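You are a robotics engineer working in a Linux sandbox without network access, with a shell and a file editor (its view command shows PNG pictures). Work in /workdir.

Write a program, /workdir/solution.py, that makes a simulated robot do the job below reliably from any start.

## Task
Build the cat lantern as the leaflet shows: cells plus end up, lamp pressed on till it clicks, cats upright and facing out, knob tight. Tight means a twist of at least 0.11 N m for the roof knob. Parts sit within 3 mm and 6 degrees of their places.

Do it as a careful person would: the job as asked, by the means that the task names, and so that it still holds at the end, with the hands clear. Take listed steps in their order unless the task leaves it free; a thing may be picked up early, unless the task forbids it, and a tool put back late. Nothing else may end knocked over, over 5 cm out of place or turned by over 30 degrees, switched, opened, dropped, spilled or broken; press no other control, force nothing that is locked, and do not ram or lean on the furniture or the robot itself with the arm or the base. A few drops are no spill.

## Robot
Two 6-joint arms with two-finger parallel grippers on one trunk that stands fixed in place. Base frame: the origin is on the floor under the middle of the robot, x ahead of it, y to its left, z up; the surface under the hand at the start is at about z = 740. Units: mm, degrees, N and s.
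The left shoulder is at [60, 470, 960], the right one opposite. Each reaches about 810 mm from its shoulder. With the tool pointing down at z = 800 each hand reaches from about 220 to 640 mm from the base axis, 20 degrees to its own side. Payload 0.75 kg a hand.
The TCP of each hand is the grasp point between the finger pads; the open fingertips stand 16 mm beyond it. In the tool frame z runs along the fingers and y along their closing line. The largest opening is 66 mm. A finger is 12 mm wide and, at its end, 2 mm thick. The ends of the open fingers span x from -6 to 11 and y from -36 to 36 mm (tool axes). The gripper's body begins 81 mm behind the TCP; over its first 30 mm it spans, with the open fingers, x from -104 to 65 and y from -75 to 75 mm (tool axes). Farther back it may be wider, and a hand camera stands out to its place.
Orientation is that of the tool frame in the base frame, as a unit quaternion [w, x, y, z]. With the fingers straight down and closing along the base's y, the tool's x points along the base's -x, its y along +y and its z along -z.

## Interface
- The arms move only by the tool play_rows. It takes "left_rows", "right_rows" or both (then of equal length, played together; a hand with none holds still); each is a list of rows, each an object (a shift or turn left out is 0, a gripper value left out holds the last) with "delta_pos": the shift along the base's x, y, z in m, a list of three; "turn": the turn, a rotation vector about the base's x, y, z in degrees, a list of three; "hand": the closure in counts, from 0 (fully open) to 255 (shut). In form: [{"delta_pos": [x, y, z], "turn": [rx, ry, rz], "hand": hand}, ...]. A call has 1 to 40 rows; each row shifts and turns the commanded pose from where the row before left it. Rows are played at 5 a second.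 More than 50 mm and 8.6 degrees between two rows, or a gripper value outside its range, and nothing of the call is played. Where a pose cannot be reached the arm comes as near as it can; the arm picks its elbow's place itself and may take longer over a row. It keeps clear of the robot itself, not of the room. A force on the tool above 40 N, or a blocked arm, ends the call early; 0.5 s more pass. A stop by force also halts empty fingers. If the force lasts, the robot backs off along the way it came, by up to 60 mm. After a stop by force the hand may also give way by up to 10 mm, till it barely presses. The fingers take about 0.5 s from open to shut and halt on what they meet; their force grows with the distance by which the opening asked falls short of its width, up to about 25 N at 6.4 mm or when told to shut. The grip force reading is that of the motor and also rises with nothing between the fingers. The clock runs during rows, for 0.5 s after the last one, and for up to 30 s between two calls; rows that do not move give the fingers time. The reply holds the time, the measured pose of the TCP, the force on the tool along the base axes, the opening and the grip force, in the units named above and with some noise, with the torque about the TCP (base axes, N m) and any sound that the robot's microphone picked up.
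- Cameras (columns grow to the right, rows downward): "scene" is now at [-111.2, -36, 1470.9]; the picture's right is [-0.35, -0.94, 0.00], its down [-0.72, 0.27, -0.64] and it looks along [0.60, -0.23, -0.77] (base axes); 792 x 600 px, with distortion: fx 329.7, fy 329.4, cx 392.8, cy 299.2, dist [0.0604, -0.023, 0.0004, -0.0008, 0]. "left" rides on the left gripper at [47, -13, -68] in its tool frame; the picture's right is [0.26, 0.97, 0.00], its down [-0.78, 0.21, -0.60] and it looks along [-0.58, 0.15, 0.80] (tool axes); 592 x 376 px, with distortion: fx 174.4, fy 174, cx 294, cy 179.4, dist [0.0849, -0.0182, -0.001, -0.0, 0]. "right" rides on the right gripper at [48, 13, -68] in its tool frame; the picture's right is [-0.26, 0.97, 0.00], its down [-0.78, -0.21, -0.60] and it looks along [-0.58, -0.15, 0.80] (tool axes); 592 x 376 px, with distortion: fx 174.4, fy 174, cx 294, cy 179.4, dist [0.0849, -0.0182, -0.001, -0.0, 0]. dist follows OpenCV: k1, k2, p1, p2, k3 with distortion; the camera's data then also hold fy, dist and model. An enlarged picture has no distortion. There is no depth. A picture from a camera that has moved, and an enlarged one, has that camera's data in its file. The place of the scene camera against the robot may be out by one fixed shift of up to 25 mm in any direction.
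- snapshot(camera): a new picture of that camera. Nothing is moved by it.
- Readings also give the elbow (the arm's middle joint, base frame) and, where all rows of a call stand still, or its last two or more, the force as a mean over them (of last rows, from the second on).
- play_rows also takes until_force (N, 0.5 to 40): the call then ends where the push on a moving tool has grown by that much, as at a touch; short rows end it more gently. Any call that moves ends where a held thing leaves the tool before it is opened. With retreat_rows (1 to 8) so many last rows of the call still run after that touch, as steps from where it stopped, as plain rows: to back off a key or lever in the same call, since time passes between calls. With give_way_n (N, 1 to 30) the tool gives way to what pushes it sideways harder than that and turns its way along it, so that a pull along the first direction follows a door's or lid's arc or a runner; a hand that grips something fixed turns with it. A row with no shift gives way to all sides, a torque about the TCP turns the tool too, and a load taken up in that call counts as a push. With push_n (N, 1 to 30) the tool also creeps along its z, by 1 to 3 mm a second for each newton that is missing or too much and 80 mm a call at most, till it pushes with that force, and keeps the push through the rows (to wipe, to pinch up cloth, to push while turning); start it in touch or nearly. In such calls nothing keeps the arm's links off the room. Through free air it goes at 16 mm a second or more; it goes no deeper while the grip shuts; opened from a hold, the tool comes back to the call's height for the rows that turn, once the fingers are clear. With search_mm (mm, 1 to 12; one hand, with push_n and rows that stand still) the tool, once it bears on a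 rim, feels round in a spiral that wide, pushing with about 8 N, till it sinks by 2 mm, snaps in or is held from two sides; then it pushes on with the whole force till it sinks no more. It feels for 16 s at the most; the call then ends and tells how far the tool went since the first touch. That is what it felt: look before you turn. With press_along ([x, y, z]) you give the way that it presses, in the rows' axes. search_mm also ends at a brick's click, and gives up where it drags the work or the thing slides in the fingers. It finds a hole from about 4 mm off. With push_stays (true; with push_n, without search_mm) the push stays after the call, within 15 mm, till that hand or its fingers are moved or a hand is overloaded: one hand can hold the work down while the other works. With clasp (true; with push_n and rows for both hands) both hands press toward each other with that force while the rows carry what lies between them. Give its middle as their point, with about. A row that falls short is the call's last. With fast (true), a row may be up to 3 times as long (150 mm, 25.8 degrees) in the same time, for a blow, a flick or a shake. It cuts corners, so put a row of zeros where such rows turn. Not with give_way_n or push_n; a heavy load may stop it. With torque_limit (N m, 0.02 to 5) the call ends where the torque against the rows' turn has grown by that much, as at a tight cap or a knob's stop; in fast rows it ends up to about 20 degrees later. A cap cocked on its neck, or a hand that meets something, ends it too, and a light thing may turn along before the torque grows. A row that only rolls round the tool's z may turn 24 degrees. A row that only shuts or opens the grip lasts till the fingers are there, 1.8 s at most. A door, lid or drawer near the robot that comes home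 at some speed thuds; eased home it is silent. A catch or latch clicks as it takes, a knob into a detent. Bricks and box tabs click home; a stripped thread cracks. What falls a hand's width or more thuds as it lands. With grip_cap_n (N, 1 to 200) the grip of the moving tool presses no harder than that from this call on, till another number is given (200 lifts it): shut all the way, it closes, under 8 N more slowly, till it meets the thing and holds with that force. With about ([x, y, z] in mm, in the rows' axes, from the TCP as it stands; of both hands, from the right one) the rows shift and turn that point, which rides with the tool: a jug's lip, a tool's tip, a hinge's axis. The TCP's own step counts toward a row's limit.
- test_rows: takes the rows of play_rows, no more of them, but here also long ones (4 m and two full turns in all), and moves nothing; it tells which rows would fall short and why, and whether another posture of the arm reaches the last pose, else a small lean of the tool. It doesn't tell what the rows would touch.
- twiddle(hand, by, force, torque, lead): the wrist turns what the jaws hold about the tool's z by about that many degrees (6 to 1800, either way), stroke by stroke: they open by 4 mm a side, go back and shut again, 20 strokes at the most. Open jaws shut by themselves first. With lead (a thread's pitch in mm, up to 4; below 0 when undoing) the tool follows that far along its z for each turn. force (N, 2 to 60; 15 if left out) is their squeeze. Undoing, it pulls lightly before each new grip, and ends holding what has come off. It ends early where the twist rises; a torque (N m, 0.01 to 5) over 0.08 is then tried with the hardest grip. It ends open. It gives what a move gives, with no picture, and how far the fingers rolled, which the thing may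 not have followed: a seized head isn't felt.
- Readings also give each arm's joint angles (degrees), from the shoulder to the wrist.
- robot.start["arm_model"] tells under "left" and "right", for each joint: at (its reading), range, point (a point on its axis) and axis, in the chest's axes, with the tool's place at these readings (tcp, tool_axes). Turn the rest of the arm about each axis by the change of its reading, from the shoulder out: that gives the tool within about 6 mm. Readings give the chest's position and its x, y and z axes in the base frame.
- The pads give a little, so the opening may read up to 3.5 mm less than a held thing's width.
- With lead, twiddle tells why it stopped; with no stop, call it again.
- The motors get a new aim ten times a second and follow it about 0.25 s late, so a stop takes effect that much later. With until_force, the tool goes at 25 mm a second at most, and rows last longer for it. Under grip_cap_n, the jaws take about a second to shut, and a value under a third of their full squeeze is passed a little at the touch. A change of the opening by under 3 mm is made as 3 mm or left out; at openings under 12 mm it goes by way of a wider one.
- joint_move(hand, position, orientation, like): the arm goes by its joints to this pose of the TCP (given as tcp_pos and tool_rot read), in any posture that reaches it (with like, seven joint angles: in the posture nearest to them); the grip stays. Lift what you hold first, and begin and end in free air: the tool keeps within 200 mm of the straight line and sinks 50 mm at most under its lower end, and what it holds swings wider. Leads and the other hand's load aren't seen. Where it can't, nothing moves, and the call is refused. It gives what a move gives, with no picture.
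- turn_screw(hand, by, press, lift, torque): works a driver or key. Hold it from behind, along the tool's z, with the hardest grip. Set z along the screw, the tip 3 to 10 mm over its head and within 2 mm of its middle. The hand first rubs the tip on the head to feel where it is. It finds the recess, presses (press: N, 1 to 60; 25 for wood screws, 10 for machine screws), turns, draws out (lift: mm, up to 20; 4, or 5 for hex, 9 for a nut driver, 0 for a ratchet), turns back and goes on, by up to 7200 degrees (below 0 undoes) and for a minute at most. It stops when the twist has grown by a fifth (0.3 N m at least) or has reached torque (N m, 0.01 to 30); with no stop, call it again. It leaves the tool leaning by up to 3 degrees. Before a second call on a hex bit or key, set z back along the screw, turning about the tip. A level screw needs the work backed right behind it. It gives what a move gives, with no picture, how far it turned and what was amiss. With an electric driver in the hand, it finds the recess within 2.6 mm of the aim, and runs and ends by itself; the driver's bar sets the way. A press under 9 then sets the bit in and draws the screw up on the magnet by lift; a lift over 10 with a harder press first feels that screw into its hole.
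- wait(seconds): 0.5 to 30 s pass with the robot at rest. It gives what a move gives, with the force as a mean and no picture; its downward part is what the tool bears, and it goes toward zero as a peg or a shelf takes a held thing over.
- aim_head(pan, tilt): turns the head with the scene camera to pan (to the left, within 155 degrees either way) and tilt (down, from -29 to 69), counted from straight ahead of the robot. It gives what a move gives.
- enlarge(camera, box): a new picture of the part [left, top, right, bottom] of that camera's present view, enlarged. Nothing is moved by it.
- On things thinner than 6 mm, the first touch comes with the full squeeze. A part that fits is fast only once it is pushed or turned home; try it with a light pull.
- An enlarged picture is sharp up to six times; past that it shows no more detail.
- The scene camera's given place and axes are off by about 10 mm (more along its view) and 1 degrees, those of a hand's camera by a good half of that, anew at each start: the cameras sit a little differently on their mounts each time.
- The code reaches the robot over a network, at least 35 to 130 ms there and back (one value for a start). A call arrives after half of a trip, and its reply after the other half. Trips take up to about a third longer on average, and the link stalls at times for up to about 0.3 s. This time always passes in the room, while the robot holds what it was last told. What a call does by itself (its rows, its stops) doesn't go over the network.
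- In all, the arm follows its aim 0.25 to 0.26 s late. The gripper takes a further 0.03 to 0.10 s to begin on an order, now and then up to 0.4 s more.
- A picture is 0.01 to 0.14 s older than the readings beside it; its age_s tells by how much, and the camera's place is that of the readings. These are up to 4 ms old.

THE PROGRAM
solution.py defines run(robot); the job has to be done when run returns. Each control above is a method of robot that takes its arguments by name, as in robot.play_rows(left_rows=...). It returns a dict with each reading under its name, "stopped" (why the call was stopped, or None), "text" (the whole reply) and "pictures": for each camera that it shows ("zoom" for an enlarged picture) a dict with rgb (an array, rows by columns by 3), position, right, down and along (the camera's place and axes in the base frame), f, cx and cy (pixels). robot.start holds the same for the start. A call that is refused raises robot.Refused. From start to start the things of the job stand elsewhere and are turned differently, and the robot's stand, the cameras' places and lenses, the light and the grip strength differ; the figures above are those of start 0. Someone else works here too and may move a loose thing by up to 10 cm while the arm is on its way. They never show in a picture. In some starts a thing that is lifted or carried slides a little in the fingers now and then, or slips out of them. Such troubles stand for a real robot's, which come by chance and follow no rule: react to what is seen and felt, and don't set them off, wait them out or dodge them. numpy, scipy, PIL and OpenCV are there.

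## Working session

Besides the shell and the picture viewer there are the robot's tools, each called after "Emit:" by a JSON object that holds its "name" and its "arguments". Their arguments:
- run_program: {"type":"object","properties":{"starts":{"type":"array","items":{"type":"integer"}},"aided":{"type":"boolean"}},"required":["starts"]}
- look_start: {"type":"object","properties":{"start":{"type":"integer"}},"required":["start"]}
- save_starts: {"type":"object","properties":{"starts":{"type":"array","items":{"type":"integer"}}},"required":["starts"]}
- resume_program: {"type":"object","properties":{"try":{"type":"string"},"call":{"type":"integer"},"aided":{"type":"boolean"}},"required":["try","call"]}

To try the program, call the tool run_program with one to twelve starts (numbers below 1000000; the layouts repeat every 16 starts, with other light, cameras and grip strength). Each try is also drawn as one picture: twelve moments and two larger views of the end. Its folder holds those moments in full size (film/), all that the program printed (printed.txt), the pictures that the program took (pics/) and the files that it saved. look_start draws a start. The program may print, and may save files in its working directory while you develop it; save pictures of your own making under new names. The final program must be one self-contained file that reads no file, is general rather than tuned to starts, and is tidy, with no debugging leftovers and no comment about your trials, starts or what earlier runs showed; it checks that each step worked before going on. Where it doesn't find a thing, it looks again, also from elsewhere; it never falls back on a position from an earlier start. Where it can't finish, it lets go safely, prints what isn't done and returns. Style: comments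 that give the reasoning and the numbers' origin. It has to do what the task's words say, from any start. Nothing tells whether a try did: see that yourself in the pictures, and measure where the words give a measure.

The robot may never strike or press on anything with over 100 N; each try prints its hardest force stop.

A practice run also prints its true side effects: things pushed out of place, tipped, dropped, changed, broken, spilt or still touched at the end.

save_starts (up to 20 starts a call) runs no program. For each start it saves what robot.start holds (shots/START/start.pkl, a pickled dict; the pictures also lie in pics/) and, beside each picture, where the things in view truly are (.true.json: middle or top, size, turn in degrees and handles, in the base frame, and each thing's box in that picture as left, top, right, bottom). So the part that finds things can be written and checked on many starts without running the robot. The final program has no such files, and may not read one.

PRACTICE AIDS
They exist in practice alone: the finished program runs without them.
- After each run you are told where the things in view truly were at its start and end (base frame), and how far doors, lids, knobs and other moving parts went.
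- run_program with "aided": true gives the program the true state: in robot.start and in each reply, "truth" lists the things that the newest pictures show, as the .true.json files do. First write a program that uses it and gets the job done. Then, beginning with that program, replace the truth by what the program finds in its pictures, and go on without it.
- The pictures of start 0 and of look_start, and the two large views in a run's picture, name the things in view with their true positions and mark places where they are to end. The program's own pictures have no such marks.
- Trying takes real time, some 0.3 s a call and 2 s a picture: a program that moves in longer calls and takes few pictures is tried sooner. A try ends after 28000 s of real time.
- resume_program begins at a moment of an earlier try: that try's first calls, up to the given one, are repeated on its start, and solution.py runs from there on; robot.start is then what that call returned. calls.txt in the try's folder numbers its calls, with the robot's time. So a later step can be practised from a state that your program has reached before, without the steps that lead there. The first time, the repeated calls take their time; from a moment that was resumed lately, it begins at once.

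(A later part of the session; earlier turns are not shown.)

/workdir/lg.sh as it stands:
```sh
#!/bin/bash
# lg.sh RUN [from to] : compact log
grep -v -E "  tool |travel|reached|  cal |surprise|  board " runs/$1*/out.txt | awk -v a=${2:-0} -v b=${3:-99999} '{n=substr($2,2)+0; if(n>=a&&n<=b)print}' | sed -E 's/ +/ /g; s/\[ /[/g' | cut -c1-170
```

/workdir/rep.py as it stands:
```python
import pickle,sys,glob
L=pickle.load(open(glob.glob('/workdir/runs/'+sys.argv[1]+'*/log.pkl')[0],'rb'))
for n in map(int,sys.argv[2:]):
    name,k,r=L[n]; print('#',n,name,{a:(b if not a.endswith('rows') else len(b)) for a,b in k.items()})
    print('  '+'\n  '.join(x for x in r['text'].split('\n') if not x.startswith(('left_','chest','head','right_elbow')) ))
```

```bash
cd /workdir && cat src/45_hand.py src/50_room.py src/52_parts.py
```

```text
# ---------------------------------------------------------------- an arm

SAG = np.array([0, 0.13, 0.17, 0.8, 0.8, 0.8])       # degrees that a joint gives per N m
PLAY = np.array([0.12, 0.14, 0.1, 0.18, 0.2, 0.17])  # degrees that friction leaves it behind its command,
DRAG = np.array([0, 0.09, 0.08, 0.1, 0.1, 0.1])      # and how many more per N m
WOBBLE = spread(0.6, 0.18)                           # how far any move strays from its aim, by chance
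WIDEST = 66.0
# What is unknown of an arm at first: the zeros of its joints, its shoulder's place against the
# board (as far as the scene camera is off) and its camera's place on the hand.
DOUBT = np.array([0.6, 0.6, 0.6, 2.5, 2.5, 2.5, 15, 15, 5, 0.3, 0.3, 1.5, 5, 5, 5, 0.6, 0.6, 0.6])
SCATTER = spread(0.4, 0.15)                          # what a calibrated arm is still off by


def quaternion_pose(position, q):
    return pose(position, Rotation.from_quat(np.roll(q, -1)).as_matrix())


def camera_pose(picture):
    axes = np.array([picture['right'], picture['down'], picture['along']]).T
    return pose(picture['position'], Rotation.from_matrix(axes).as_matrix())


class Arm:
    """An arm, its calibration against the board, and moves that allow for its soft joints."""

    def __init__(self, robot, side):
        self.robot, self.side = robot, side
        self.sign = 1 if side == 'left' else -1
        self.shoulder = at(60, 470 * self.sign, 960)
        self.stand = self.shoulder
        self.errors, self.doubt, self.sightings = np.zeros(18), np.diag(DOUBT ** 2), []
        self.local = np.eye(4)
        self.cap, self.sounds, self.goal, self.shunned = 200, [], None, []
        self.tool = Frame(np.eye(4))
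        self.lens = inv(self.reading(robot.start)) @ camera_pose(robot.start['pictures'][side])
        self.camera = Frame(self.lens, parent=self.tool)
        self.fingers = [Frame(np.eye(4), parent=self.tool, shape=shape) for shape in FINGERS]
        self.forearm = Frame(np.eye(4), shape=LOWER_ARM)
        self.body = [*self.fingers, Frame(np.eye(4), parent=self.tool, shape=PALMS[side]), self.forearm]
        self.read(robot.start)
        # For each joint an offset and factors on its sag and its play; then how far off self.sent may be.
        self.habits = np.repeat([0.0, 1, 1], 6)
        self.habit_doubt = np.diag(np.repeat([0.04, 0.15, 0.2, 0], 6) ** 2)
        self.lose_track()

    def reading(self, reply):
        return quaternion_pose(reply[self.side + '_tcp_pos'], reply[self.side + '_tool_rot'])

    def read(self, reply):
        """Takes the readings.  Joint angles and tool pose are both rounded, so they are averaged."""
        q = np.delete(reply[self.side + '_joint angles'], 2) * np.array([-self.sign, 1, 1] * 2)
        q[5] *= -self.sign
        T, told = chain(q)[0], inv(self.shoulder) @ self.reading(reply)
        J = leverage(q, T[:3, 3])
        miss = np.r_[told[:3, 3] - T[:3, 3], turn_of(told @ inv(T))]
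        self.q = q + np.linalg.solve(J.T @ J + 2 * np.eye(6), J.T @ miss)
        self.width = reply[self.side + '_gripper_width']
        self.twist = -np.dot(reply[self.side + '_torque'], self.reading(reply)[:3, 2])
        self.sounds += [reply['heard']] if reply.get('heard') else []
        #dbg self.force = np.array(reply[self.side + '_ft_force'])
        self.update()

    def update(self):
        self.tool.T = self.tool_at(self.q)
        self.camera.T = nudged(self.lens, self.errors[12:])
        for finger, way in zip(self.fingers, (1, -1)):
            finger.T = at(y=way * self.width / 2)
        self.forearm.T = self.tool.T @ self.wrist(self.q)

    def wrist(self, q):
        """The forearm's end in the tool's frame."""
        q = q + self.errors[:6]
        return pose(-HAND * Z, about(2, -q[..., 5]) @ about(1, -q[..., 4]))

    def base(self):
        return self.local @ nudged(self.stand, self.errors[6:12])

    def tool_at(self, q):
        """Where the tool truly is, in the board's frame, at these joint readings."""
        return self.base() @ chain(q + self.errors[:6])[0]

    def joints(self, T):
        return joints_for(inv(self.base()) @ T) - self.errors[:6]

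    def camera_at(self, q):
        """The camera's pose at these readings, and how it changes with each of the errors."""
        T = chain(q + self.errors[:6])[0] @ nudged(self.lens, self.errors[12:])
        J = np.kron(np.eye(2), T[:3, :3].T) @ leverage(q + self.errors[:6], T[:3, 3])
        return nudged(self.stand, self.errors[6:12]) @ T, np.c_[J, transfer(T), np.eye(6)]

    def tool_doubt(self):
        J = transfer(inv(self.camera.T)) @ self.camera_at(self.q)[1]
        return J @ self.doubt @ J.T + SCATTER

    def calibrate(self):
        """Adds the tool's pose as just measured, and finds the errors that explain all such poses."""
        J = transfer(self.camera.T)
        self.sightings.append((self.q, self.camera.place(), np.linalg.inv(J @ (self.tool.cov + SCATTER) @ J.T)))
        for _ in range(3):
            information, pull = np.diag(DOUBT ** -2), -self.errors / DOUBT ** 2
            for q, seen, weight in self.sightings:
                T, J = self.camera_at(q)
                miss = change_of(T, seen)
                weight = weight / (1 + miss @ weight @ miss / 12)
                information, pull = information + J.T @ weight @ J, pull + J.T @ weight @ miss
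            self.doubt = np.linalg.inv(information)
            self.errors = self.errors + self.doubt @ pull
        self.local = np.eye(4)
        self.update()

    def shift(self, motion):
        """Carries all that is known of the arm's place along with a motion against the board."""
        self.stand, self.local = motion @ self.stand, np.eye(4)
        self.sightings = [(q, motion @ seen, weight) for q, seen, weight in self.sightings]
        self.update()

    def anchor(self, seen):
        """Makes the readings agree, in postures near this one, with the camera's pose as seen."""
        self.update()
        self.local = nudged(np.eye(4), change_of(np.eye(4), seen @ inv(self.camera.place()) @ self.local))
        self.update()

    def lag(self, q, way, push=0 * Z):
        """The matrix that gives, from the habits, how far each joint stays behind its command.

        way is the sign of each joint's motion, and push the force (N) that the tool is to exert.
        """
        load = weight_on_joints(q) + leverage(q, chain(q)[0][:3, 3])[:3].T @ push / -(1000 * RAD)
        return np.hstack([np.eye(6), np.diag(-SAG * load), np.diag(way * (PLAY + DRAG * np.abs(load)))])

    def command_for(self, q, push=0):
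        """The commanded pose that keeps the arm at rest at these readings, pushing down by so many newtons."""
        return chain(q + self.lag(q, 0, -Z * push) @ self.habits)[0]

    def lose_track(self):
        """Guesses the commanded pose anew, after the robot has changed it by itself."""
        self.sent = self.command_for(self.q)
        self.habit_doubt[18:], self.habit_doubt[:, 18:] = 0, 0
        self.habit_doubt[18:, 18:] = spread(8, 0.5)

    def learn(self, command, way):
        """A Kalman filter's step: the joints that were sliding at a move's end show their lag."""
        sliding = np.abs(way) > 0.9
        J = leverage(self.q, chain(self.q)[0][:3, 3])
        back = np.linalg.solve(J.T @ J + 0.01 * np.eye(6), J.T)
        H = np.hstack([self.lag(self.q, way), back])[sliding]
        miss = (command - self.q)[sliding] - H[:, :18] @ self.habits
        noise = (back @ WOBBLE @ back.T + 0.07 ** 2 * np.eye(6))[np.ix_(sliding, sliding)]
        self.habit_doubt[:6, :6] += 0.01 ** 2 * np.eye(6)
        surprise = miss @ np.linalg.solve(H @ self.habit_doubt @ H.T + noise, miss)
        #dbg if surprise>15: dbg('   surprise',self.side,surprise,miss,sliding*1)
        if surprise > 40:
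            self.habit_doubt[18:, 18:] += spread(3, 0.3)
        gain = self.habit_doubt @ H.T @ np.linalg.inv(H @ self.habit_doubt @ H.T + noise)
        step = gain @ miss
        self.habits += step[:18]
        self.sent = pose(self.sent[:3, 3] - step[18:21], turn(-step[21:]) @ self.sent[:3, :3])
        self.habit_doubt -= gain @ H @ self.habit_doubt

    def follow(self, path, free=True, push=0, **stops):
        """Moves through these joint readings, a row for each, and returns the last reply.

        Each joint is commanded ahead by its lag, and by its share of a downward push (N): a
        command that merely lay deeper would shove sideways too, as the joints are not equally
        stiff.  The last row takes push and play back, or the joints would creep on.  Only free
        moves are learned from.
        """
        path = np.array([self.q, *path])
        last, commands = len(path) - 1, []
        forces = np.minimum(np.arange(last + 1) / min(last, 3), 1)[:, None] * -Z * push
        aims = np.array([q + (self.lag(q, 0, f) - self.lag(q, 0)) @ self.habits for q, f in zip(path, forces)])
        for k in range(1, last + 1):
            way = np.clip((aims[min(k + 1, last)] - aims[max(k - 3, 0)]) / 0.05, -1, 1)
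            commands.append(path[k] + self.lag(path[k], way, forces[k]) @ self.habits)
        reply = self.send([chain(q)[0] for q in commands + commands[-1:] * 2] + [self.command_for(path[-1])], **stops)
        if free and not reply['stopped']:
            self.learn(commands[-1], way * ((self.q - path[max(last - 3, 0)]) * way > 0.05))
        return reply

    def send(self, poses, **stops):
        """Plays rows that take the commanded pose through these poses of the shoulder's frame."""
        rows = []
        for T in poses:
            shift, swing = T[:3, 3] - self.sent[:3, 3], turn_of(T @ inv(self.sent))
            count = int(max(norm(shift) / 49, norm(swing) / 8.5)) + 1
            rows += [{'delta_pos': (shift / count / 1000).tolist(), 'turn': (swing / count).tolist()}] * count
            self.sent = T
        for start in range(0, len(rows), 40):
            reply = self.robot.play_rows(**{self.side + '_rows': rows[start:start + 40]}, **stops)
            self.read(reply)
            # A row that falls short ends the call too, but only the text says so.
            reply['stopped'] = reply['stopped'] or 'out of reach' in reply['text']
            if reply['stopped']:
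                self.lose_track()
                break
        return reply

    def swing(self, stops, pace=1):
        """Goes by the joints through these joint readings; at pace 1 nearly as fast as rows may.

        The arm cuts corners and swings past its goal, so the rows grow shorter toward both ends.
        """
        fine = np.concatenate([[self.q], *(np.linspace(a, b, 9)[1:] for a, b in zip([self.q, *stops], stops))])
        poses = [chain(q)[0] for q in fine]
        steps = np.array([change_of(a, b) for a, b in zip(poses, poses[1:])])
        length = np.cumsum([0, *np.maximum(norm(steps[:, :3], axis=1) / 42, norm(steps[:, 3:], axis=1) / 8) + 1e-6])
        marks = [0]
        for end in length[8::8]:
            while marks[-1] < end:
                gone, left = marks[-1], length[-1] - marks[-1]
                marks.append(min(end, gone + pace * min(1, 0.2 + 0.45 * gone, 0.08 + 0.4 * left)))
        return self.follow(np.transpose([np.interp(marks[1:], length, joint) for joint in fine.T]))

    def slide(self, T, pace=15, free=True, push=0):
        """Goes straight to a tool pose, by pace mm a row."""
        change = change_of(self.tool.T, T)
        count = int(max(norm(change[:3]) / pace, norm(change[3:]) / 4)) + 1
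        shares = [*np.arange(1, count) / count, *[1 - 0.25 / count] * int(norm(change[:3]) > 6), 1]
        return self.follow([self.joints(nudged(self.tool.T, change * share)) for share in shares], free, push)

    def grip(self, width, most=200):
        """Sets the opening; 0 shuts the fingers, with their full force or with so many newtons at most."""
        counts = int(np.clip(round(255 * (1 - width / WIDEST)), 0, 255))
        cap, self.cap = {'grip_cap_n': most} if most != self.cap else {}, most
        self.read(self.robot.play_rows(**{self.side + '_rows': [{'hand': counts}]}, **cap))
# ---------------------------------------------------------------- keeping clear

def sprinkled(shape, gap):
    """Points all over a shape, about gap mm apart."""
    points = []
    for a, b, c in shape.triangles:
        steps = np.linspace(0, 1, int(2 * max(norm(b - a), norm(c - a), norm(c - b)) / gap) + 2)
        u, v = (w[np.add.outer(steps, steps) < 1.001, None] for w in np.meshgrid(steps, steps))
        points.append(a + u * (b - a) + v * (c - a))
    points = np.concatenate([shape.triangles.reshape(-1, 3), *points])
    return points[np.unique(np.floor(points / gap), axis=0, return_index=True)[1]]


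TIP_POINTS = sprinkled(FINGERS[0], 3)
TIP_POINTS = TIP_POINTS[TIP_POINTS[:, 2] > -16]
ROOT_POINTS = sprinkled(FINGERS[0], 8)
ROOT_POINTS = ROOT_POINTS[ROOT_POINTS[:, 2] < -14]
PALM_POINTS = {side: sprinkled(shape, 12) for side, shape in PALMS.items()}
FOREARM_POINTS = sprinkled(LOWER_ARM, 22)


def hand_points(side, width):
    """Points on the fingers' ends, on their roots and on the rest of the hand."""
    pairs = [np.r_[p + Y * width / 2, p * [1, -1, 1] - Y * width / 2] for p in (TIP_POINTS, ROOT_POINTS)]
    return [*pairs, PALM_POINTS[side]]


class Room:
    """The height of what stands on the table, in tenths of a mm on a millimetre grid in the board's frame."""

    CORNER, SIZE = np.array([-480, -760]), (900, 1520)

    def __init__(self, things):
        heights = np.full(self.SIZE[::-1], 10 * TABLE_Z, np.int16)
        triangles = np.concatenate([carry(t.place(), t.shape.triangles) for t in things])
        normals = np.cross(triangles[:, 1] - triangles[:, 0], triangles[:, 2] - triangles[:, 0])
        triangles = triangles[normals[:, 2] > 1e-6]
        spots = np.round((triangles[..., :2] - self.CORNER) * 16).astype(np.int32)
        tops = triangles[..., 2].max(1)
        for k in np.argsort(tops):
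            cv2.fillConvexPoly(heights, spots[k], round(10 * tops[k]), cv2.LINE_8, 4)
        self.grown = {0: heights}

    def height(self, points, margin=0):
        """The greatest height within margin mm of each point."""
        if margin not in self.grown:
            less = max(m for m in self.grown if m < margin)
            disc = cv2.getStructuringElement(cv2.MORPH_ELLIPSE, (2 * (margin - less) + 1,) * 2)
            self.grown[margin] = cv2.dilate(self.grown[less], disc)
        u, v = (np.clip((points[..., k] - self.CORNER[k] + 0.5).astype(np.int32), 0, self.SIZE[k] - 1) for k in (0, 1))
        return self.grown[margin][v, u] / np.float32(10)

    def clear(self, poses, points, margin):
        """For each pose, whether these points of its frame stay margin mm beside everything, or half that over it."""
        poses = poses.astype(np.float32)
        placed = np.float32(points) @ poses[:, :3, :3].transpose(0, 2, 1) + poses[:, None, :3, 3]
        return (placed[..., 2] > self.height(placed, margin) + margin / 2).all(1)

    def takes_hand(self, poses, side, width, margins):
        """For each tool pose, whether the fingers' ends, their roots and the palm keep their margins."""
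        good = np.ones(len(poses), bool)
        for points, margin in zip(hand_points(side, width), margins):
            good[good] = self.clear(poses[good], points, margin)
        return good
# ---------------------------------------------------------------- the kinds of parts

ALL_ROUND = [*range(-165, 181, 15), -7, 7]
FROM_ABOVE = [*range(-30, 31, 15), -7, 7]
KNOB_RIM = Z * 17
UP = np.zeros(3)         # the tilt of a part that stands upright
LAST_RESORT = 10         # the cost of a grip that serves only to get a part off the ground


def pinches(point, width, tilts, yaws=(0,), cost=0):
    """Grips at a point of a part: the tool's pose in the part's frame, the width and a cost.

    The fingers close along the part's y, turned by a yaw; at tilt 0 they come from above.
    """
    turns = np.array([about(2, yaw) @ about(1, 180 - tilt) for yaw in yaws for tilt in tilts])
    return [(G, width, cost) for G in pose(point - turns @ PINCH, turns)]


def by_the_edges(side, lean):
    """The grip on a panel that lies flat, with the fingers' ends halfway down its edges."""
    beyond = 5 * np.cos(lean * RAD) + 5.1 * abs(np.sin(lean * RAD))
    return pinches(PANEL.middle - X * side * beyond, 46.4, [90 * side + lean], cost=LAST_RESORT + abs(lean) / 10)


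class Kind:
    """A shape, how often it repeats in a turn about its z, and the ways to lie and to be held.

    From the height entry over its seat it may first touch the lantern; below caught it is surely
    guided, by parts of the kind bearer or else by the base.  Let go, it stays proud mm over its
    seat; it may be let go at any of the heights in drops over that.
    """

    def __init__(self, name, shape, folds, rests, grips, entry, caught, bearer=None, proud=0, drops=(0,)):
        self.name, self.shape, self.folds = name, shape, folds
        self.entry, self.caught, self.bearer, self.proud, self.drops = entry, caught, bearer, proud, drops
        self.points = sprinkled(shape, 3)
        self.turns = pose(R=about(2, np.arange(folds) * 360 / folds))
        self.rests = [about(2, yaw) @ turn(tilt) for tilt, yaws in rests for yaw in yaws]
        self.stands = rests[0][0] is UP
        self.grips, self.widths, self.costs = (np.array(column) for column in zip(*grips))


class Part(Frame):
    """A part; home is its pose in its holder, if it comes in one.

    It is astray once it has left the place where it was laid out, till it has a seat.  A panel that
    has fallen is unread till its cat has been seen, since its outline tells neither face nor end.
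    """

    def __init__(self, kind, T, at_home=False):
        super().__init__(T, shape=kind.shape)
        self.kind, self.points, self.home = kind, kind.points, T if at_home else None
        self.seat, self.width, self.astray, self.unread = None, None, False, False

    def middle(self):
        return carry(self.place(), self.shape.middle)


CELLS = Kind('cell', CELL, 24, [(UP, [0]), (Y * 90, range(0, 360, 15))],
             [g for z in (41, 25, 10) for g in pinches(Z * z, 14, ALL_ROUND)]
             + pinches(Z * 45, 14, range(-15, 16, 5), cost=1), 18, 14.2)
LAMPS = Kind('lamp', LAMP, 24, [(UP, [0]), (Y * 148, range(0, 360, 30))],
             [g for tilt in FROM_ABOVE for g in pinches(Z * (15 + abs(tilt) / 16), 20, [tilt])]
             + pinches(Z * 6.3, 46, ALL_ROUND, cost=2), 7, 3.4, proud=1.3)
DIFFUSERS = Kind('diffuser', DIFFUSER, 24, [(UP, [0]), (Y * 180, [0]), (Y * 90, range(0, 360, 20))],
                 pinches(Z * 9, 27, ALL_ROUND), 11.3, 6.5, LAMPS)
POSTS = Kind('post', POST, 3, [(Y * 90, range(0, 360, 12)), (UP, [0])],
             [g for z in (74, 50, 26) for g in pinches(Z * z, 17, ALL_ROUND, range(0, 120, 15))], 12, 7.9)
PANELS = Kind('panel', PANEL, 1, [(Y * 90, range(0, 180, 12))],
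              [g for y, z in ((0, 61), (-12, 62), (12, 62), (-14, 44), (14, 44), (-14, 26), (14, 26))
               for g in pinches(Y * y + Z * z, 3, ALL_ROUND + [-52, -37, -22, 22, 37, 52], (90, -90), abs(y) / 30)]
              + [g for side in (1, -1) for lean in FROM_ABOVE for g in by_the_edges(side, lean)],
              79.1, 69, POSTS, drops=(0, 8, 16))
FRAMES = Kind('top frame', FRAME, 6, [(UP, range(0, 60, 5))],
              pinches(X * CORNER * np.cos(30 * RAD) + Z * 5.5, 10, FROM_ABOVE, (90, -90)), 7, 2.5, POSTS)
ROOFS = Kind('roof', ROOF, 6, [(UP, range(0, 60, 5))], pinches(Z * 41.5, 27.7, FROM_ABOVE, [30]), 6.5, 2.8, FRAMES)
KNOBS = Kind('knob', KNOB, 24, [(UP, [0]), (Y * 180, [0]), (Y * 90, range(0, 360, 20)), (Y * 68, range(0, 360, 20))],
             pinches(KNOB_RIM, 26.6, ALL_ROUND), 9.3, 9, ROOFS, proud=7.5)

# The leaflet's steps: the parts' poses in the finished lantern.  A panel's cat is on its -x face.
STEPS = [(CELLS, [at(yaw=120 * k) @ at(CUP, 0, 8.5) for k in range(3)]),
         (LAMPS, [at(z=59.6)]),
         (DIFFUSERS, [at(z=67.9)]),
         (POSTS, [at(yaw=30 + 60 * k) @ at(CORNER, 0, 8.6) for k in range(6)]),
         (PANELS, [at(yaw=60 * k) @ at(CORNER * np.cos(30 * RAD), 0, 20.4, 180) for k in range(6)]),
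         (FRAMES, [at(z=92.5)]),
         (ROOFS, [at(z=93.7)]),
         (KNOBS, [at(z=141.3)])]


# The turns that leave a panel's outline as it is.
FLIPS = [pose(PANEL.middle, turn(axis * 180)) @ pose(-PANEL.middle) for axis in (0 * X, X, Y, Z)]


def kit_in_holders():
    """The parts that come in holders of their own.  The panels lean back in their racks' play."""
    return [Part(FRAMES, at(*FRAME_REST), True), *(Part(POSTS, at(*p, 1, -90), True) for p in POST_HOLDERS),
            *(Part(PANELS, pose((*p, 0.3), turn(Y * 2.3)), True) for p in PANEL_RACKS)]
```

```bash
cd /workdir && for s in 80 82 83 85 86 88 91 93 94; do echo "== $s"; grep -E "TROUBLE|BLOCKED|GAVE|NARROW|GET CLEAR|SET DOWN|doubtful" runs/023_start$s/out.txt | sed -E 's/ +/ /g' | cut -c1-140 | awk '{printf "%s | ", $0} END{print ""}' | cut -c1-1500; done
```

```text
== 80
 173.7 #62 travel left 3 [-61.96 29.37 93.61 -3.44 51.45 -6.79] NARROW |  190.6 #69 SET DOWN cell [ 0.81 0.03 0.2 0.08 -0.19 0.05] [-1.8 4.6 -0.8] |  270.7 #121 SET DOWN cell [ 0.74 -1.16 0.29 -0.1 0.05 -0.01] [ 3.5 -4.8 1.6] |  351.5 #173 SET DOWN cell [-0.36 -0.4 0.7 -0.07 0.09 -0.18] [-2.1 2.6 0. ] |  664.2 #390 BLOCKED post |  942.5 #581 BLOCKED panel | 
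== 82
 175.9 #68 SET DOWN cell [ 0.44 -0.44 -0.1 -0.21 -0.17 0.18] [ 5.6 -7.6 -0.3] |  253.4 #120 SET DOWN cell [-0.39 0.31 0.43 0.01 0.03 0.13] [ 8.4 -13.1 0.6] | 1486.8 #970 TROUBLE knob e(f'the fingers did not get hold of the {part.kind.name}') | 
== 83
 122.9 #53 doubtful cell 0.50 [-162.26 362.14 -6.7 ] 88.94 |  890.9 #568 travel right 1 [ 30.09 47.09 70.88 81.93 90.5 -36.89] NARROW | 
== 85
1099.3 #754 TROUBLE the knob is not where it was | 
== 86
 180.6 #68 SET DOWN cell [ 0.85 0.28 0.54 0.11 -0.22 -0.14] [ 7. -8.6 -0.7] |  261.7 #122 SET DOWN cell [ 0.46 -0.97 0.45 -0.18 -0.19 0.08] [-0.9 1.9 -1.2] |  347.5 #180 SET DOWN cell [ 0.51 -0.34 0.62 -0.09 -0.22 -0.06] [ 1.8 -2.7 -1.8] |  564.6 #340 TROUBLE the post has moved |  571.8 #345 TROUBLE the post has moved |  970.7 #593 TROUBLE the panel does not sit right | 
== 88
 125.7 #53 doubtful cell 0.53 [-40.8 397.52 -6.9 ] 90.52 |  159.4 #55 doubtful cell 0.45 [-161.05 18.05 -6.22] 87.54 |  860.1 #509 BLOCKED panel | 1289.9 #795 TROUBLE the right arm met something on its way | 1328.8 #816 TROUBLE the top frame is not where it was | 1435.3 #882 BLOCKED roof | 
== 91
 125.8 #53 doubtful cell 0.52 [-161.81 178.44 -6.56] 88.78 |  196.3 #70 SET DOWN cell [ 1.65 0.33 -0.31 0.07 -0.32 -0.03] [ 3. -4. -2.2] |  279.3 #125 SET DOWN cell [ 0.65 0.11 0.11 -0.01 -0.19 -0.16] [-2.3 3.6 -1.4] | 
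== 93
 117.8 #51 doubtful diffuser 0.51 [-112.2 -55.77 8.91] 0.40 |  193.8 #70 SET DOWN cell [ 1.09 -1.46 0.2 -0.12 -0.26 0.06] [ 6.8 -12.5 0.8] |  273.2 #121 SET DOWN cell [ 0.21 -0.21 -0.19 -0.04 -0.1 -0.01] [-2.7 5.4 -1.8] |  638.3 #404 TROUBLE the post cannot be made out in the hand |  816.5 #524 BLOCKED panel | 1333.1 #886 TROUBLE the knob is not where it was | 
== 94
 685.6 #431 BLOCKED post | 
```

```bash
cd /workdir && ./lg.sh 023_start88 770 830; python rep.py 023_start88 793 794 795 | cut -c1-700
```

```text
1252.5 #770 measure panel [(0.79, 81), (0.92, 225), (0.93, 217)] [0.87] [0.33 1.27 1.68 1.02 -0.31 -0.15]
1252.5 #770 line [-0.23 0.93 -0. 1.17 -0.1 0.04] 84.19
1257.6 #771 down 69.50 0 [-0.08 0.56 0.08] [-0.3 0.6 -0.3]
1259.0 #772 down 68.50 2 [0.32 -1.2 -1.2 ] [-0.2 -0.4 0.7]
1259.0 #776 measure panel [(0.71, 65), (0.88, 192), (0.92, 223)] [0.86] [0.04 0.14 0.25 0.3 -0.1 -0.03]
1259.0 #776 line [-0.24 0.23 -0. 0.4 -0.21 -0.09] 67.62
1263.6 #777 down 51.33 0 [1.29 -0.78 -0.72] [1.8 0.7 0.1]
1266.0 #778 down 33.67 0 [0.91 0.03 0.62] [3.3 3.1 -0.1]
1268.5 #779 down 16.00 0 [0.3 0.16 -0.95] [1.9 2.2 0. ]
1272.1 #785 measure panel [(0.81, 26), (0.95, 58)] [0.78 0.71] [-1.1 0.14 0.67 -0.22 0.91 -0.21]
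1272.1 #785 SEATED panel [-1.19 0.74 0.67 -0.22 0.91 -0.22]
1272.1 #785 mem 279
1272.1 #785 CHOSE top frame [66. -170. 13.] right tilt 0.00 [23.38 -40.5 5.5 ]
1279.6 #790 measure top frame [(0.85, 755), (0.77, 934)] [0.77 0.71] [-0.02 0.28 0.33 -0.01 -0.24 0.13]
1285.9 #793 gripped top frame 8.70 [-0.19 -1.1 0.5 0.13 0.1 0.13] [-1.1 -1.3 0.2]
1287.9 #794 bring right 0.15 0 inf inf
1289.9 #795 reply play_rows stopped in row 4 (right hand): the held thing left the tool; the commanded pose is now the measured one []
1289.9 #795 TROUBLE the right arm met something on its way
1307.5 #810 found top frame 0.75 [77.06 -178.16 4.74] 0.96
1307.5 #810 CHOSE top frame [77.06 -178.16 4.74] right tilt 0.00 [23.38 -40.5 5.5 ]
1328.8 #816 measure top frame [(0.81, 750), (0.23, 921)] [0.33 0.34] [-2.71 1.11 2.75 -0.15 0.29 -0.09]
1328.8 #816 TROUBLE the top frame is not where it was
1346.4 #829 found top frame 0.78 [69.98 -175. 12.87] 0.14
1346.4 #829 CHOSE top frame [69.98 -175. 12.87] right tilt 0.00 [23.38 40.5 5.5 ]
# 793 play_rows {'right_rows': 1}
  t: 1285.9
  right_tcp_pos: [533.7, -288.9, 779.8]
  right_tool_rot: [-0.004, -0.298, 0.954, -0.035]
  right_ft_force: [-1.1, -1.3, 0.2]
  right_mean force: [-0.75, -0.6, -0.32]
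  right_torque: [0.15, -0.22, 0.0]
  right_gripper_width: 8.7
  right_finger_force: 32.8
  right_joint angles: [22.5, 44.4, 0.0, 76.4, -4.5, 60.2, -10.0]
  right joints allow a turn about the tool's z of: [180.0, -160.0]
# 794 play_rows {'right_rows': 7}
  t: 1287.9
  right_tcp_pos: [534.3, -288.7, 798.7]
  right_tool_rot: [-0.005, -0.297, 0.954, -0.035]
  right_ft_force: [-2.1, -0.6, -3.2]
  right_torque: [0.19, -0.24, -0.05]
  right_gripper_width: 8.7
  right_finger_force: 33.0
  right_joint angles: [22.5, 42.6, 0.0, 75.8, -4.5, 62.6, -10.1]
  right joints allow a turn about the tool's z of: [180.0, -160.0]
# 795 play_rows {'right_rows': 17}
  t: 1289.9
  right_tcp_pos: [534.5, -289.2, 846.8]
  right_tool_rot: [-0.005, -0.293, 0.955, -0.037]
  right_ft_force: [-9.3, -4.1, -0.6]
  right_torque: [0.1, -0.29, 0.04]
  right_gripper_width: 0.0
  right_finger_force: 25.1
  right_joint angles: [22.5, 38.4, 0.0, 73.6, -4.5, 69.1, -9.9]
  right joints allow a turn about the tool's z of: [180.0, -160.0]
  stopped in row 4 (right hand): the held thing left the tool; the commanded pose is now the measured one
```

```bash
cd /workdir && ./lg.sh 023_start86 325 360; echo; ./lg.sh 023_start86 570 625
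```

```text
 543.7 #330 measure post [(0.6, 255), (0.88, 389)] [0.77 0.71] [-0.04 -0.25 0.21 0.12 0.09 0.53]
 543.7 #330 SEATED post [-0.04 -0.25 0.21 0.12 0.09 0.53]
 543.7 #330 mem 276
 543.7 #330 CHOSE post [47.2 172.1 46.45] left tilt 45.00 [0. 0. 74.]
 560.4 #336 measure post [(0.79, 471)] [0.78 0.73] [0. -0.31 1.94 2.56 0.49 -0.68]
 564.6 #340 measure post [(0.78, 470)] [0.77 0.7 ] [0.06 -0.5 0.92 0.84 0.28 -26.11]
 564.6 #340 TROUBLE the post has moved
 564.6 #340 CHOSE post [43.67 171.59 49.21] left tilt 45.00 [0. 0. 74.]
 571.8 #345 measure post [(0.7, 533)] [0.82 0.78] [-0.4 0.85 -2.05 -1.82 -1.5 26.81]
 571.8 #345 TROUBLE the post has moved
 571.8 #345 CHOSE post [47.2 122.1 46.45] right tilt 30.00 [-0. 0. 74.]
 587.3 #351 measure post [(0.66, 148), (0.87, 460)] [0.81 0.76] [-0.07 0.14 0.88 0.34 0.35 0.06]
 595.2 #354 gripped post 15.60 [-0.84 -0.47 0.56 -0.08 -0.33 0.15] [14.5 12.5 0. ]
 597.2 #355 bring right 1.37 0 inf inf
 601.6 #359 measure post [(0.61, 143), (0.75, 478)] [0.75 0.7 ] [0.12 -0.09 -0.06 0.12 -0.19 0.1 ]
 606.9 #360 down 17 0 [0.38 0.14 -1. ] [8.2 9.4 -2.3]

 944.5 #571 measure panel [(1.0, 8), (0.93, 258)] [0.87] [-0.1 1.24 0.85 1.3 0.09 -0.06]
 948.0 #572 down 84.10 0 [-1.01 0.77 -1.12] [3.2 -5.9 -1.6]
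 948.0 #576 measure panel [(0.25, 8), (0.93, 262), (0.97, 285)] [0.92] [0.13 -1.24 1.89 -0.62 -0.05 0.06]
 948.0 #576 line [0.43 -1.79 0. -0.92 -0.14 -0.63] 84.84
 953.2 #577 down 69.50 0 [0.6 1.05 0.61] [5.3 -9.9 -1.6]
 954.8 #578 down 68.50 2 [-0.69 -0.78 0.61] [7. -11.8 -1.9]
 956.2 #579 down 67.50 3 [-0.96 0.99 -3.37] [1.6 -2.9 -1. ]
 956.2 #583 measure panel [(0.36, 14), (0.94, 256), (0.95, 283)] [0.91] [-0. -0.2 0.06 -0.04 -0.01 0.09]
 956.2 #583 line [-0.36 -0.5 0. -0.27 0.24 0.55] 63.86
 960.4 #584 down 53.75 0 [-0.7 1.02 -1.24] [-1.6 1.5 -2.4]
 962.6 #585 down 38.50 0 [0.25 0.18 0.69] [1. -1.5 -0.8]
 964.8 #586 down 23.25 0 [-0.3 0.18 0.65] [6.8 -11.2 -2.6]
 967.1 #587 down 8.00 0 [0.91 -0.28 2.55] [5.8 -7.2 -2.7]
 970.7 #593 measure panel [(0.79, 29), (0.55, 22)] [0.37 0.38] [0.24 -0.48 5.3 -6.59 1.47 1.24]
 970.7 #593 SEATED panel [0.27 -0.61 5.3 -6.59 1.5 0.82]
 970.7 #593 TROUBLE the panel does not sit right
 974.9 #594 CHOSE panel [25.78 37.78 60.66] right tilt 45.00 [0. 0. 61.]
 987.0 #600 measure panel [(0.92, 13), (0.91, 45)] [0.58 0.64] [0.22 2.97 -2.88 5.37 -1.77 -1.88]
 991.1 #604 measure panel [(0.0, 5), (0.97, 30)] [0.57 0.58] [-0.73 -0.82 -1.14 1.09 0.76 0.48]
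 994.8 #608 measure panel [(1.0, 25)] [0.62 0.56] [-0. -0.09 -0.08 -0.04 0.13 0.07]
1006.2 #614 gripped panel 2.00 [-2.38 0.35 -0.71 -0.26 -0.18 -0.35] [11.1 16.2 -1.2]
1010.3 #615 bring right 4.62 8 inf inf
1012.0 #619 measure panel [(0.44, 62), (0.95, 252)] [0.83] [-0.65 -0.84 -0.26 0.35 0.47 0.25]
1015.8 #620 down 84.10 0 [0.34 0.39 -0.48] [10.2 14.8 0.6]
1015.8 #624 measure panel [(0.44, 59), (0.94, 252), (0.98, 283)] [0.92] [-0.03 0.36 0.1 0.26 -0.02 0.21]
1015.8 #624 line [-0.12 -0.19 0. 0.22 -0.15 0.14] 83.52
1021.2 #625 down 69.50 0 [-0.36 -1.19 -0.16] [-1.3 -3.5 -1.9]
```

```bash
cd /workdir && ./lg.sh 023_start93 395 425; echo; ./lg.sh 023_start93 870 915; echo; ./lg.sh 023_start85 745 775; echo; ./lg.sh 023_start82 955 985
```

```text
 631.7 #398 measure post [(0.08, 38), (0.54, 460), (0.7, 199)] [0.55 0.52 0.52] [0. -0.12 0.12 -0.75 -0.66 1.02]
 631.7 #398 line [1.36 -0.16 0. -0.73 -1. 0.97] 16.27
 636.9 #399 down 8.40 0 [0.28 0.16 0.46] [1.8 1.5 -0.7]
 638.3 #400 down 7.40 2 [-0.33 -0.35 -0.73] [-0.6 -0.9 -2.2]
 638.3 #404 measure post [(0.26, 27), (0.43, 444), (0.38, 208)] [0.41 0.36 0.36] [0.28 -0.35 -0.2 0.12 0.1 -0.88]
 638.3 #404 TROUBLE the post cannot be made out in the hand
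 643.3 #405 bring right 5.53 0 inf inf
 645.2 #409 measure post [(0.15, 41), (0.48, 466)] [0.44 0.39 0.4 ] [0.02 0.09 -0.2 0.41 0.24 -1.1 ]
 650.0 #410 down 17 0 [0.26 1.1 0.11] [2.6 4.2 -3.1]
 650.0 #414 measure post [(0.13, 39), (0.55, 465), (0.64, 194)] [0.56 0.51 0.51] [-0.13 0.05 0.01 -0.08 -0.08 0.16]
 650.0 #414 line [-0.55 -0.77 0. -0.17 -0.11 -0.03] 17.38
 654.8 #415 down 8.40 0 [0.96 0.14 1.86] [2.1 4.1 0.2]
 656.4 #416 down 7.40 2 [0.99 0.19 2.58] [1.7 1.6 1.7]
 658.1 #417 down 6.40 3 [0.55 -0.39 0.18] [5.2 6.6 -2. ]
 658.1 #421 measure post [(0.2, 25), (0.51, 445), (0.36, 205)] [0.44 0.38 0.38] [0.26 -0.37 -0.14 -0.18 -0.15 -0.27]
 658.1 #421 line [0.21 -0.08 0. -0.2 -0.03 -0.36] 6.29
 662.5 #422 down 0.00 0 [-0.45 -0.29 0.55] [-0.5 -1.4 -1.7]
 663.9 #423 down -1 2 [0.12 -0.1 1.44] [2.4 2.1 0.6]

1317.6 #873 measure roof [(0.83, 474), (0.78, 426), (0.78, 426)] [0.73 0.69] [0. -0. -0.02 -0.01 0.03 -0.04]
1317.6 #873 line [-0.57 0.75 0. 0.2 0.34 -0.11] 1.14
1320.8 #874 down 0.00 0 [0.65 0.61 0.16] [5.6 4.4 -2.1]
1322.2 #875 down -1 2 [0.58 0.32 0.96] [-3.9 -3.1 -1.5]
1325.8 #881 measure roof [(0.86, 557), (0.84, 426)] [0.83] [0.38 -0.13 0.01 -0.21 -0.02 -0.04]
1325.8 #881 SEATED roof [0.98 0.16 0.01 -0.21 -0.02 -0.75]
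1325.8 #881 mem 278
1325.8 #881 CHOSE knob [-100.07 18.1 13.62] right tilt 30.00 [0. -0. 17.]
1333.1 #886 measure knob [(0.16, 203)] [0.1 0.04] [-0.66 0.56 -0.25 0.38 2.79 -0.48]
1333.1 #886 TROUBLE the knob is not where it was
1355.7 #901 found knob 0.61 [-85.4 -32.69 13.21] 0.28
1355.7 #901 CHOSE knob [-85.4 -32.69 13.21] right tilt 30.00 [0. 0. 17.]
1371.2 #907 measure knob [(0.89, 176)] [0.84] [-0.34 -0.56 -0.08 0. -0.08 1.41]
1376.9 #910 gripped knob 25.40 [-0.81 0.12 -0.31 0.04 -0.12 0.19] [0.8 -0.9 0.4]
1378.9 #911 bring right 1.02 0 4.90 inf
1383.9 #915 measure knob [(1.0, 17), (0.8, 199)] [0.75 0.71] [-0.56 0.19 -0.34 0.34 0.27 0.12]

1089.5 #749 measure roof [(0.87, 616), (0.85, 435)] [0.85] [0.26 -0.06 0.06 -0.22 -0.07 -0.17]
1089.5 #749 SEATED roof [0.95 -0.21 0.06 -0.21 -0.07 0.26]
1089.5 #749 mem 268
1089.5 #749 CHOSE knob [-93.2 -48.82 13.63] right tilt 15.00 [0. -0. 17.]
1099.3 #754 measure knob [(0.14, 132)] [0.05 0.07] [-21.59 -3.5 -0.63 1.99 2.92 -2.61]
1099.3 #754 TROUBLE the knob is not where it was
1118.9 #768 found knob 0.65 [-48.99 -125.79 13.2 ] 0.07
1118.9 #768 CHOSE knob [-48.99 -125.79 13.2 ] right tilt 7.00 [0. 0. 17.]
1129.0 #773 measure knob [(0.93, 112), (0.89, 190)] [0.74 0.69] [-0.07 -0.54 0.07 -0.12 0.04 1.25]

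1462.5 #955 STROKE right 128 [-0.01 -0.35 145.69] [52.1 41.72 55.37 -28.4 73.57 72.01] -0.02 [-6.9 -9.5 -3.5] False
1472.8 #962 measure knob [(0.92, 101), (0.88, 200)] [0.72 0.67] [0.17 -0.03 -0.53 0.04 0.01 0.28]
1486.8 #970 TROUBLE knob e(f'the fingers did not get hold of the {part.kind.name}')
1490.6 #975 measure knob [(0.88, 100), (0.91, 188)] [0.87] [0.44 -0.11 -0.56 0.05 -0.18 0.59]
1500.1 #980 gripped knob 25.90 [0.45 -0.49 0.8 0.09 0.03 -0.02] [12.6 8.8 -0.4]
1500.1 #980 KNOB 3.82 0.19 lean 16.00 False
1504.3 #981 STROKE right 96 [1.13 -0.39 145.23] [48.16 40.86 54.98 -16.51 72.07 48.31] 0.04 [4. 3.7 0.9] False
```

```bash
cd /workdir && for s in 80 82 83 85 86 88 91 93 94; do echo "== $s"; grep -E "twist|SEATED knob" runs/023_start$s/out.txt | tail -5 | sed -E 's/ +/ /g' | cut -c1-120; done; cat dev/pa.txt dev/pb.txt | cut -c1-200
```

```text
== 80
1604.9 #985 twist 0.08 [ 2.29 2.15 170.37] [5.2 5.1 4.8]
1605.7 #986 twist 0.22 [ 2.29 2.15 170.37] [1.9 1.6 3.3]
1606.4 #987 twist 0.22 [ 2.38 2.15 170.37] [0.8 0.8 2.2]
1607.2 #988 twist 0.22 [ 2.39 2.16 170.37] [2.8 2.8 4.6]
1612.5 #995 SEATED knob [ 0.39 -0.47 0.25 0.03 -0.45 1.17]
== 82
1848.9 #1189 twist 0.12 [ -0.68 -1.12 168.78] [-7.2 -7.9 -0.8]
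1849.7 #1190 twist 0.25 [ -0.69 -1.02 168.87] [-7.9 -7.8 0.1]
1850.4 #1191 twist 0.23 [ -0.62 -1.15 168.86] [-10.3 -10.5 -0.2]
1851.2 #1192 twist 0.30 [ -0.9 -0.94 168.92] [ -9.7 -10.7 0.4]
1856.4 #1199 SEATED knob [ 0.84 -0.32 -0.86 0.33 -0.98 -0.49]
== 83
1783.3 #1129 twist 0.18 [ -2.53 -0.89 170.65] [-6.4 -7.3 -0.1]
1784.1 #1130 twist 0.19 [ -2.55 -1.11 170.62] [ -8.7 -11. 1.5]
1784.8 #1131 twist 0.23 [ -2.36 -1.6 170.62] [-6.4 -7.3 -0.3]
1785.6 #1132 twist 0.30 [ -2.71 -1.33 170.67] [-10.8 -14.4 -1.1]
1790.9 #1139 SEATED knob [-1.13 -1.26 0.81 0.03 -0.08 -0.07]
== 85
1441.4 #911 twist 0.10 [ 0.98 1.07 170.08] [7.9 5.7 3.3]
1442.4 #912 twist 0.23 [ 0.78 0.86 170.09] [4.9 4.3 2.1]
1443.2 #913 twist 0.19 [ 1.09 0.97 170.09] [7.1 5.6 3.1]
1443.9 #914 twist 0.27 [ 0.89 0.78 170.17] [-0.1 -1.8 0.1]
1449.1 #921 SEATED knob [-0.87 0.2 -0.52 -0.72 0.68 0.07]
== 86
1873.0 #1153 twist 0.16 [ -5.08 -1.27 171.64] [-3.6 -2.9 -0.1]
1873.9 #1154 twist 0.24 [ -4.6 -0.79 171.35] [7.4 5.5 3.6]
1874.7 #1155 twist 0.21 [ -4.48 -0.36 171.45] [6.7 5.6 3.5]
1875.6 #1156 twist 0.25 [ -5.21 -0.2 172.04] [3.1 1.3 1.1]
1881.1 #1163 SEATED knob [-0.75 0.28 0.18 -0.59 0.58 0.12]
== 88
1754.9 #1046 twist 0.21 [ 1.01 1.81 170.56] [2.2 1.6 1.9]
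1755.7 #1047 twist 0.25 [ 1.11 1.81 170.54] [4.6 5.5 4.1]
1756.5 #1048 twist 0.20 [ 0.89 1.7 170.63] [-12.9 -14.2 1.1]
1757.4 #1049 twist 0.24 [ 0.82 1.63 170.64] [-4.1 -5.3 -0.3]
1762.8 #1056 SEATED knob [-0.49 -0.69 -1.36 -0.66 -0.08 0.41]
== 91
1685.5 #1051 twist 0.20 [ 1.05 1.61 169.95] [-6. -7.2 0.9]
1686.3 #1052 twist 0.19 [ 1.13 1.71 169.94] [5.5 3.4 2.2]
1687.1 #1053 twist 0.24 [ 1.12 1.81 169.94] [-1.4 -2.6 -0.8]
1687.8 #1054 twist 0.31 [ 1.13 1.81 169.94] [-2.5 -2.4 -0.3]
1692.9 #1061 SEATED knob [-0.53 -0.38 -0.1 0.03 -0.32 -0.83]
== 93
1650.7 #1042 twist 0.22 [ 1.84 3.45 167.83] [6.8 4.9 5. ]
1651.4 #1043 twist 0.24 [ 1.82 3.44 167.92] [6.1 4. 3.8]
1652.2 #1044 twist 0.21 [ 1.84 3.35 167.92] [6.9 4.4 3.9]
1653.0 #1045 twist 0.22 [ 1.75 3.35 167.92] [6.7 4.4 4.1]
1658.1 #1052 SEATED knob [ 0.65 0.15 -0.42 -0.31 -0.3 -0.45]
== 94
1599.4 #968 twist 0.17 [ 1.87 2.13 169.66] [-1.1 -1.5 0.4]
1600.2 #969 twist 0.21 [ 2.07 2.44 169.58] [5.6 2.9 2.4]
1601.0 #970 twist 0.21 [ 2.16 2.44 169.48] [-5. -5.2 -0.7]
1601.8 #971 twist 0.28 [ 2.66 2.24 169.39] [10.3 6.7 5.6]
1607.9 #978 SEATED knob [ 0.39 0.15 -0.39 -0.3 -0.27 -0.11]
```

```bash
cd /workdir && cat ov.py; ls runs/023_start93 | head; ls runs/023_start93 | wc -l; ls runs/023_start93/*.jpg | sed -n 1,3p; cat dev/harness.py
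```

```text
import sys,glob,cv2,numpy as np
# ov.py run out cols scale first last [step] : sheet of overlay pictures by call number
run,out,cols,sc,a,b=sys.argv[1],sys.argv[2],int(sys.argv[3]),float(sys.argv[4]),int(sys.argv[5]),int(sys.argv[6])
d=glob.glob('/workdir/runs/'+run+'*')[0]
fs=sorted(glob.glob(d+'/o[0-9]*_*.jpg'),key=lambda f:[int(x) for x in f.split('/')[-1][1:-4].split('_')])
fs=[f for f in fs if a<=int(f.split('/')[-1][1:5])<=b]
W=int(592*sc);H=int(400*sc); S=np.zeros((H*((len(fs)+cols-1)//cols),W*cols,3),'u1')
for k,f in enumerate(fs):
    im=cv2.imread(f); s=min(W/im.shape[1],H/im.shape[0]); im=cv2.resize(im,(int(im.shape[1]*s),int(im.shape[0]*s)),interpolation=cv2.INTER_AREA if s<1 else cv2.INTER_CUBIC)
    S[k//cols*H:k//cols*H+im.shape[0],k%cols*W:k%cols*W+im.shape[1]]=im
cv2.imwrite('/workdir/pics/'+out+'.png',S); print(len(fs))
calls.txt
film
film.png
log.pkl
o0006_1.jpg
o0008_2.jpg
o0010_3.jpg
o0012_4.jpg
o0014_5.jpg
o0017_6.jpg
343
runs/023_start93/o0006_1.jpg
runs/023_start93/o0008_2.jpg
runs/023_start93/o0010_3.jpg

# ---- dev harness (not part of the final program)
import resource, pickle, time, builtins, traceback, sys
np.set_printoptions(precision=2,suppress=True,linewidth=200)
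_T0=time.time(); _LIMIT=8400
ALL=[]; _OUT=[]; _LOG=[]; _STATE={'t':0,'n':0,'pic':0}
def dbg(*a):
    _OUT.append('%6.1f #%d '%(_STATE['t'],_STATE['n'])+' '.join(('%.2f'%x if isinstance(x,(float,np.floating)) else str(x)) for x in a))
    with open('out.txt','a') as f: f.write(_OUT[-1]+'\n')
def overlay(v,things,others=(),title=''):
    im=v.smooth.copy()
    if things:
        o=Outline(v,list(things),list(others),most=1500); ok=o.agreement()
        for q,a in zip(o.pixels,ok): cv2.circle(im,tuple(np.round(q*8).astype(int)),5,(0,255,0) if a else (255,0,255),-1,cv2.LINE_AA,3)
    cv2.putText(im,title,(3,14),0,.5,(0,255,255),1)
    return im
def keep(v,things,others=(),title=''):
    _STATE['pic']+=1
    cv2.imwrite('o%04d_%d.jpg'%(_STATE['n'],_STATE['pic']),overlay(v,things,others,'#%d %s'%(_STATE['n'],title))[...,::-1],[1,88])
class Spy:
    def __init__(s,r):
        s._r=r; s.start=r.start; s.Refused=r.Refused; s.state=None
        if r.start.get('t',0)>0:
            s.state=STATES[min(STATES,key=lambda t:abs(t-r.start['t']))]; s.start=fat(s.state['start'])
        _LOG.append(('start',{},s.start))
    def __getattr__(s,n):
        f=getattr(s._r,n)
        def g(**k):
            if time.time()-_T0>_LIMIT: raise TimeoutError('dev limit')
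            r=f(**k); _STATE['n']+=1; _STATE['t']=r.get('t',_STATE['t'])
            c={a:b for a,b in r.items() if a!='pictures'}
            c['pictures']={a:{x:y for x,y in p.items() if x!='rgb'} for a,p in r.get('pictures',{}).items()}
            _LOG.append((n,k,c))
            extra=[x for x in r['text'].split('\n') if x.split(':')[0] not in r and 'joints allow' not in x and x.strip()]
            if n not in('enlarge','snapshot') and(r.get('stopped') or extra): dbg('   reply',n,r.get('stopped'),extra)
            return r
        return g
_SAVED={}
def mark(b): dbg('  mem',resource.getrusage(0).ru_maxrss//1024); _SAVED[_STATE['n']]=dump_state(b); pickle.dump(_SAVED,open('states.pkl','wb'))
_survey=Builder.survey
def survey(self):
    if self.bench.robot.state: load_state(self.bench,self.bench.robot.state)
    else: _survey(self)
Builder.survey=survey
_run=run
def run(robot):
    t=time.time(); c=time.process_time()
    try: _run(Spy(robot))
    except Exception: dbg(traceback.format_exc())
    finally:
        pickle.dump(_LOG,open('log.pkl','wb'))
        dbg('END real %.0f cpu %.0f'%(time.time()-t,time.process_time()-c))
        builtins.print(_OUT[-1][:100]+"".join(x[-300:] for x in _OUT if "Traceback" in x))
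```

```bash
cd /workdir && python ov.py 023_start93 a 3 1.0 394 414
```

```text
11
```

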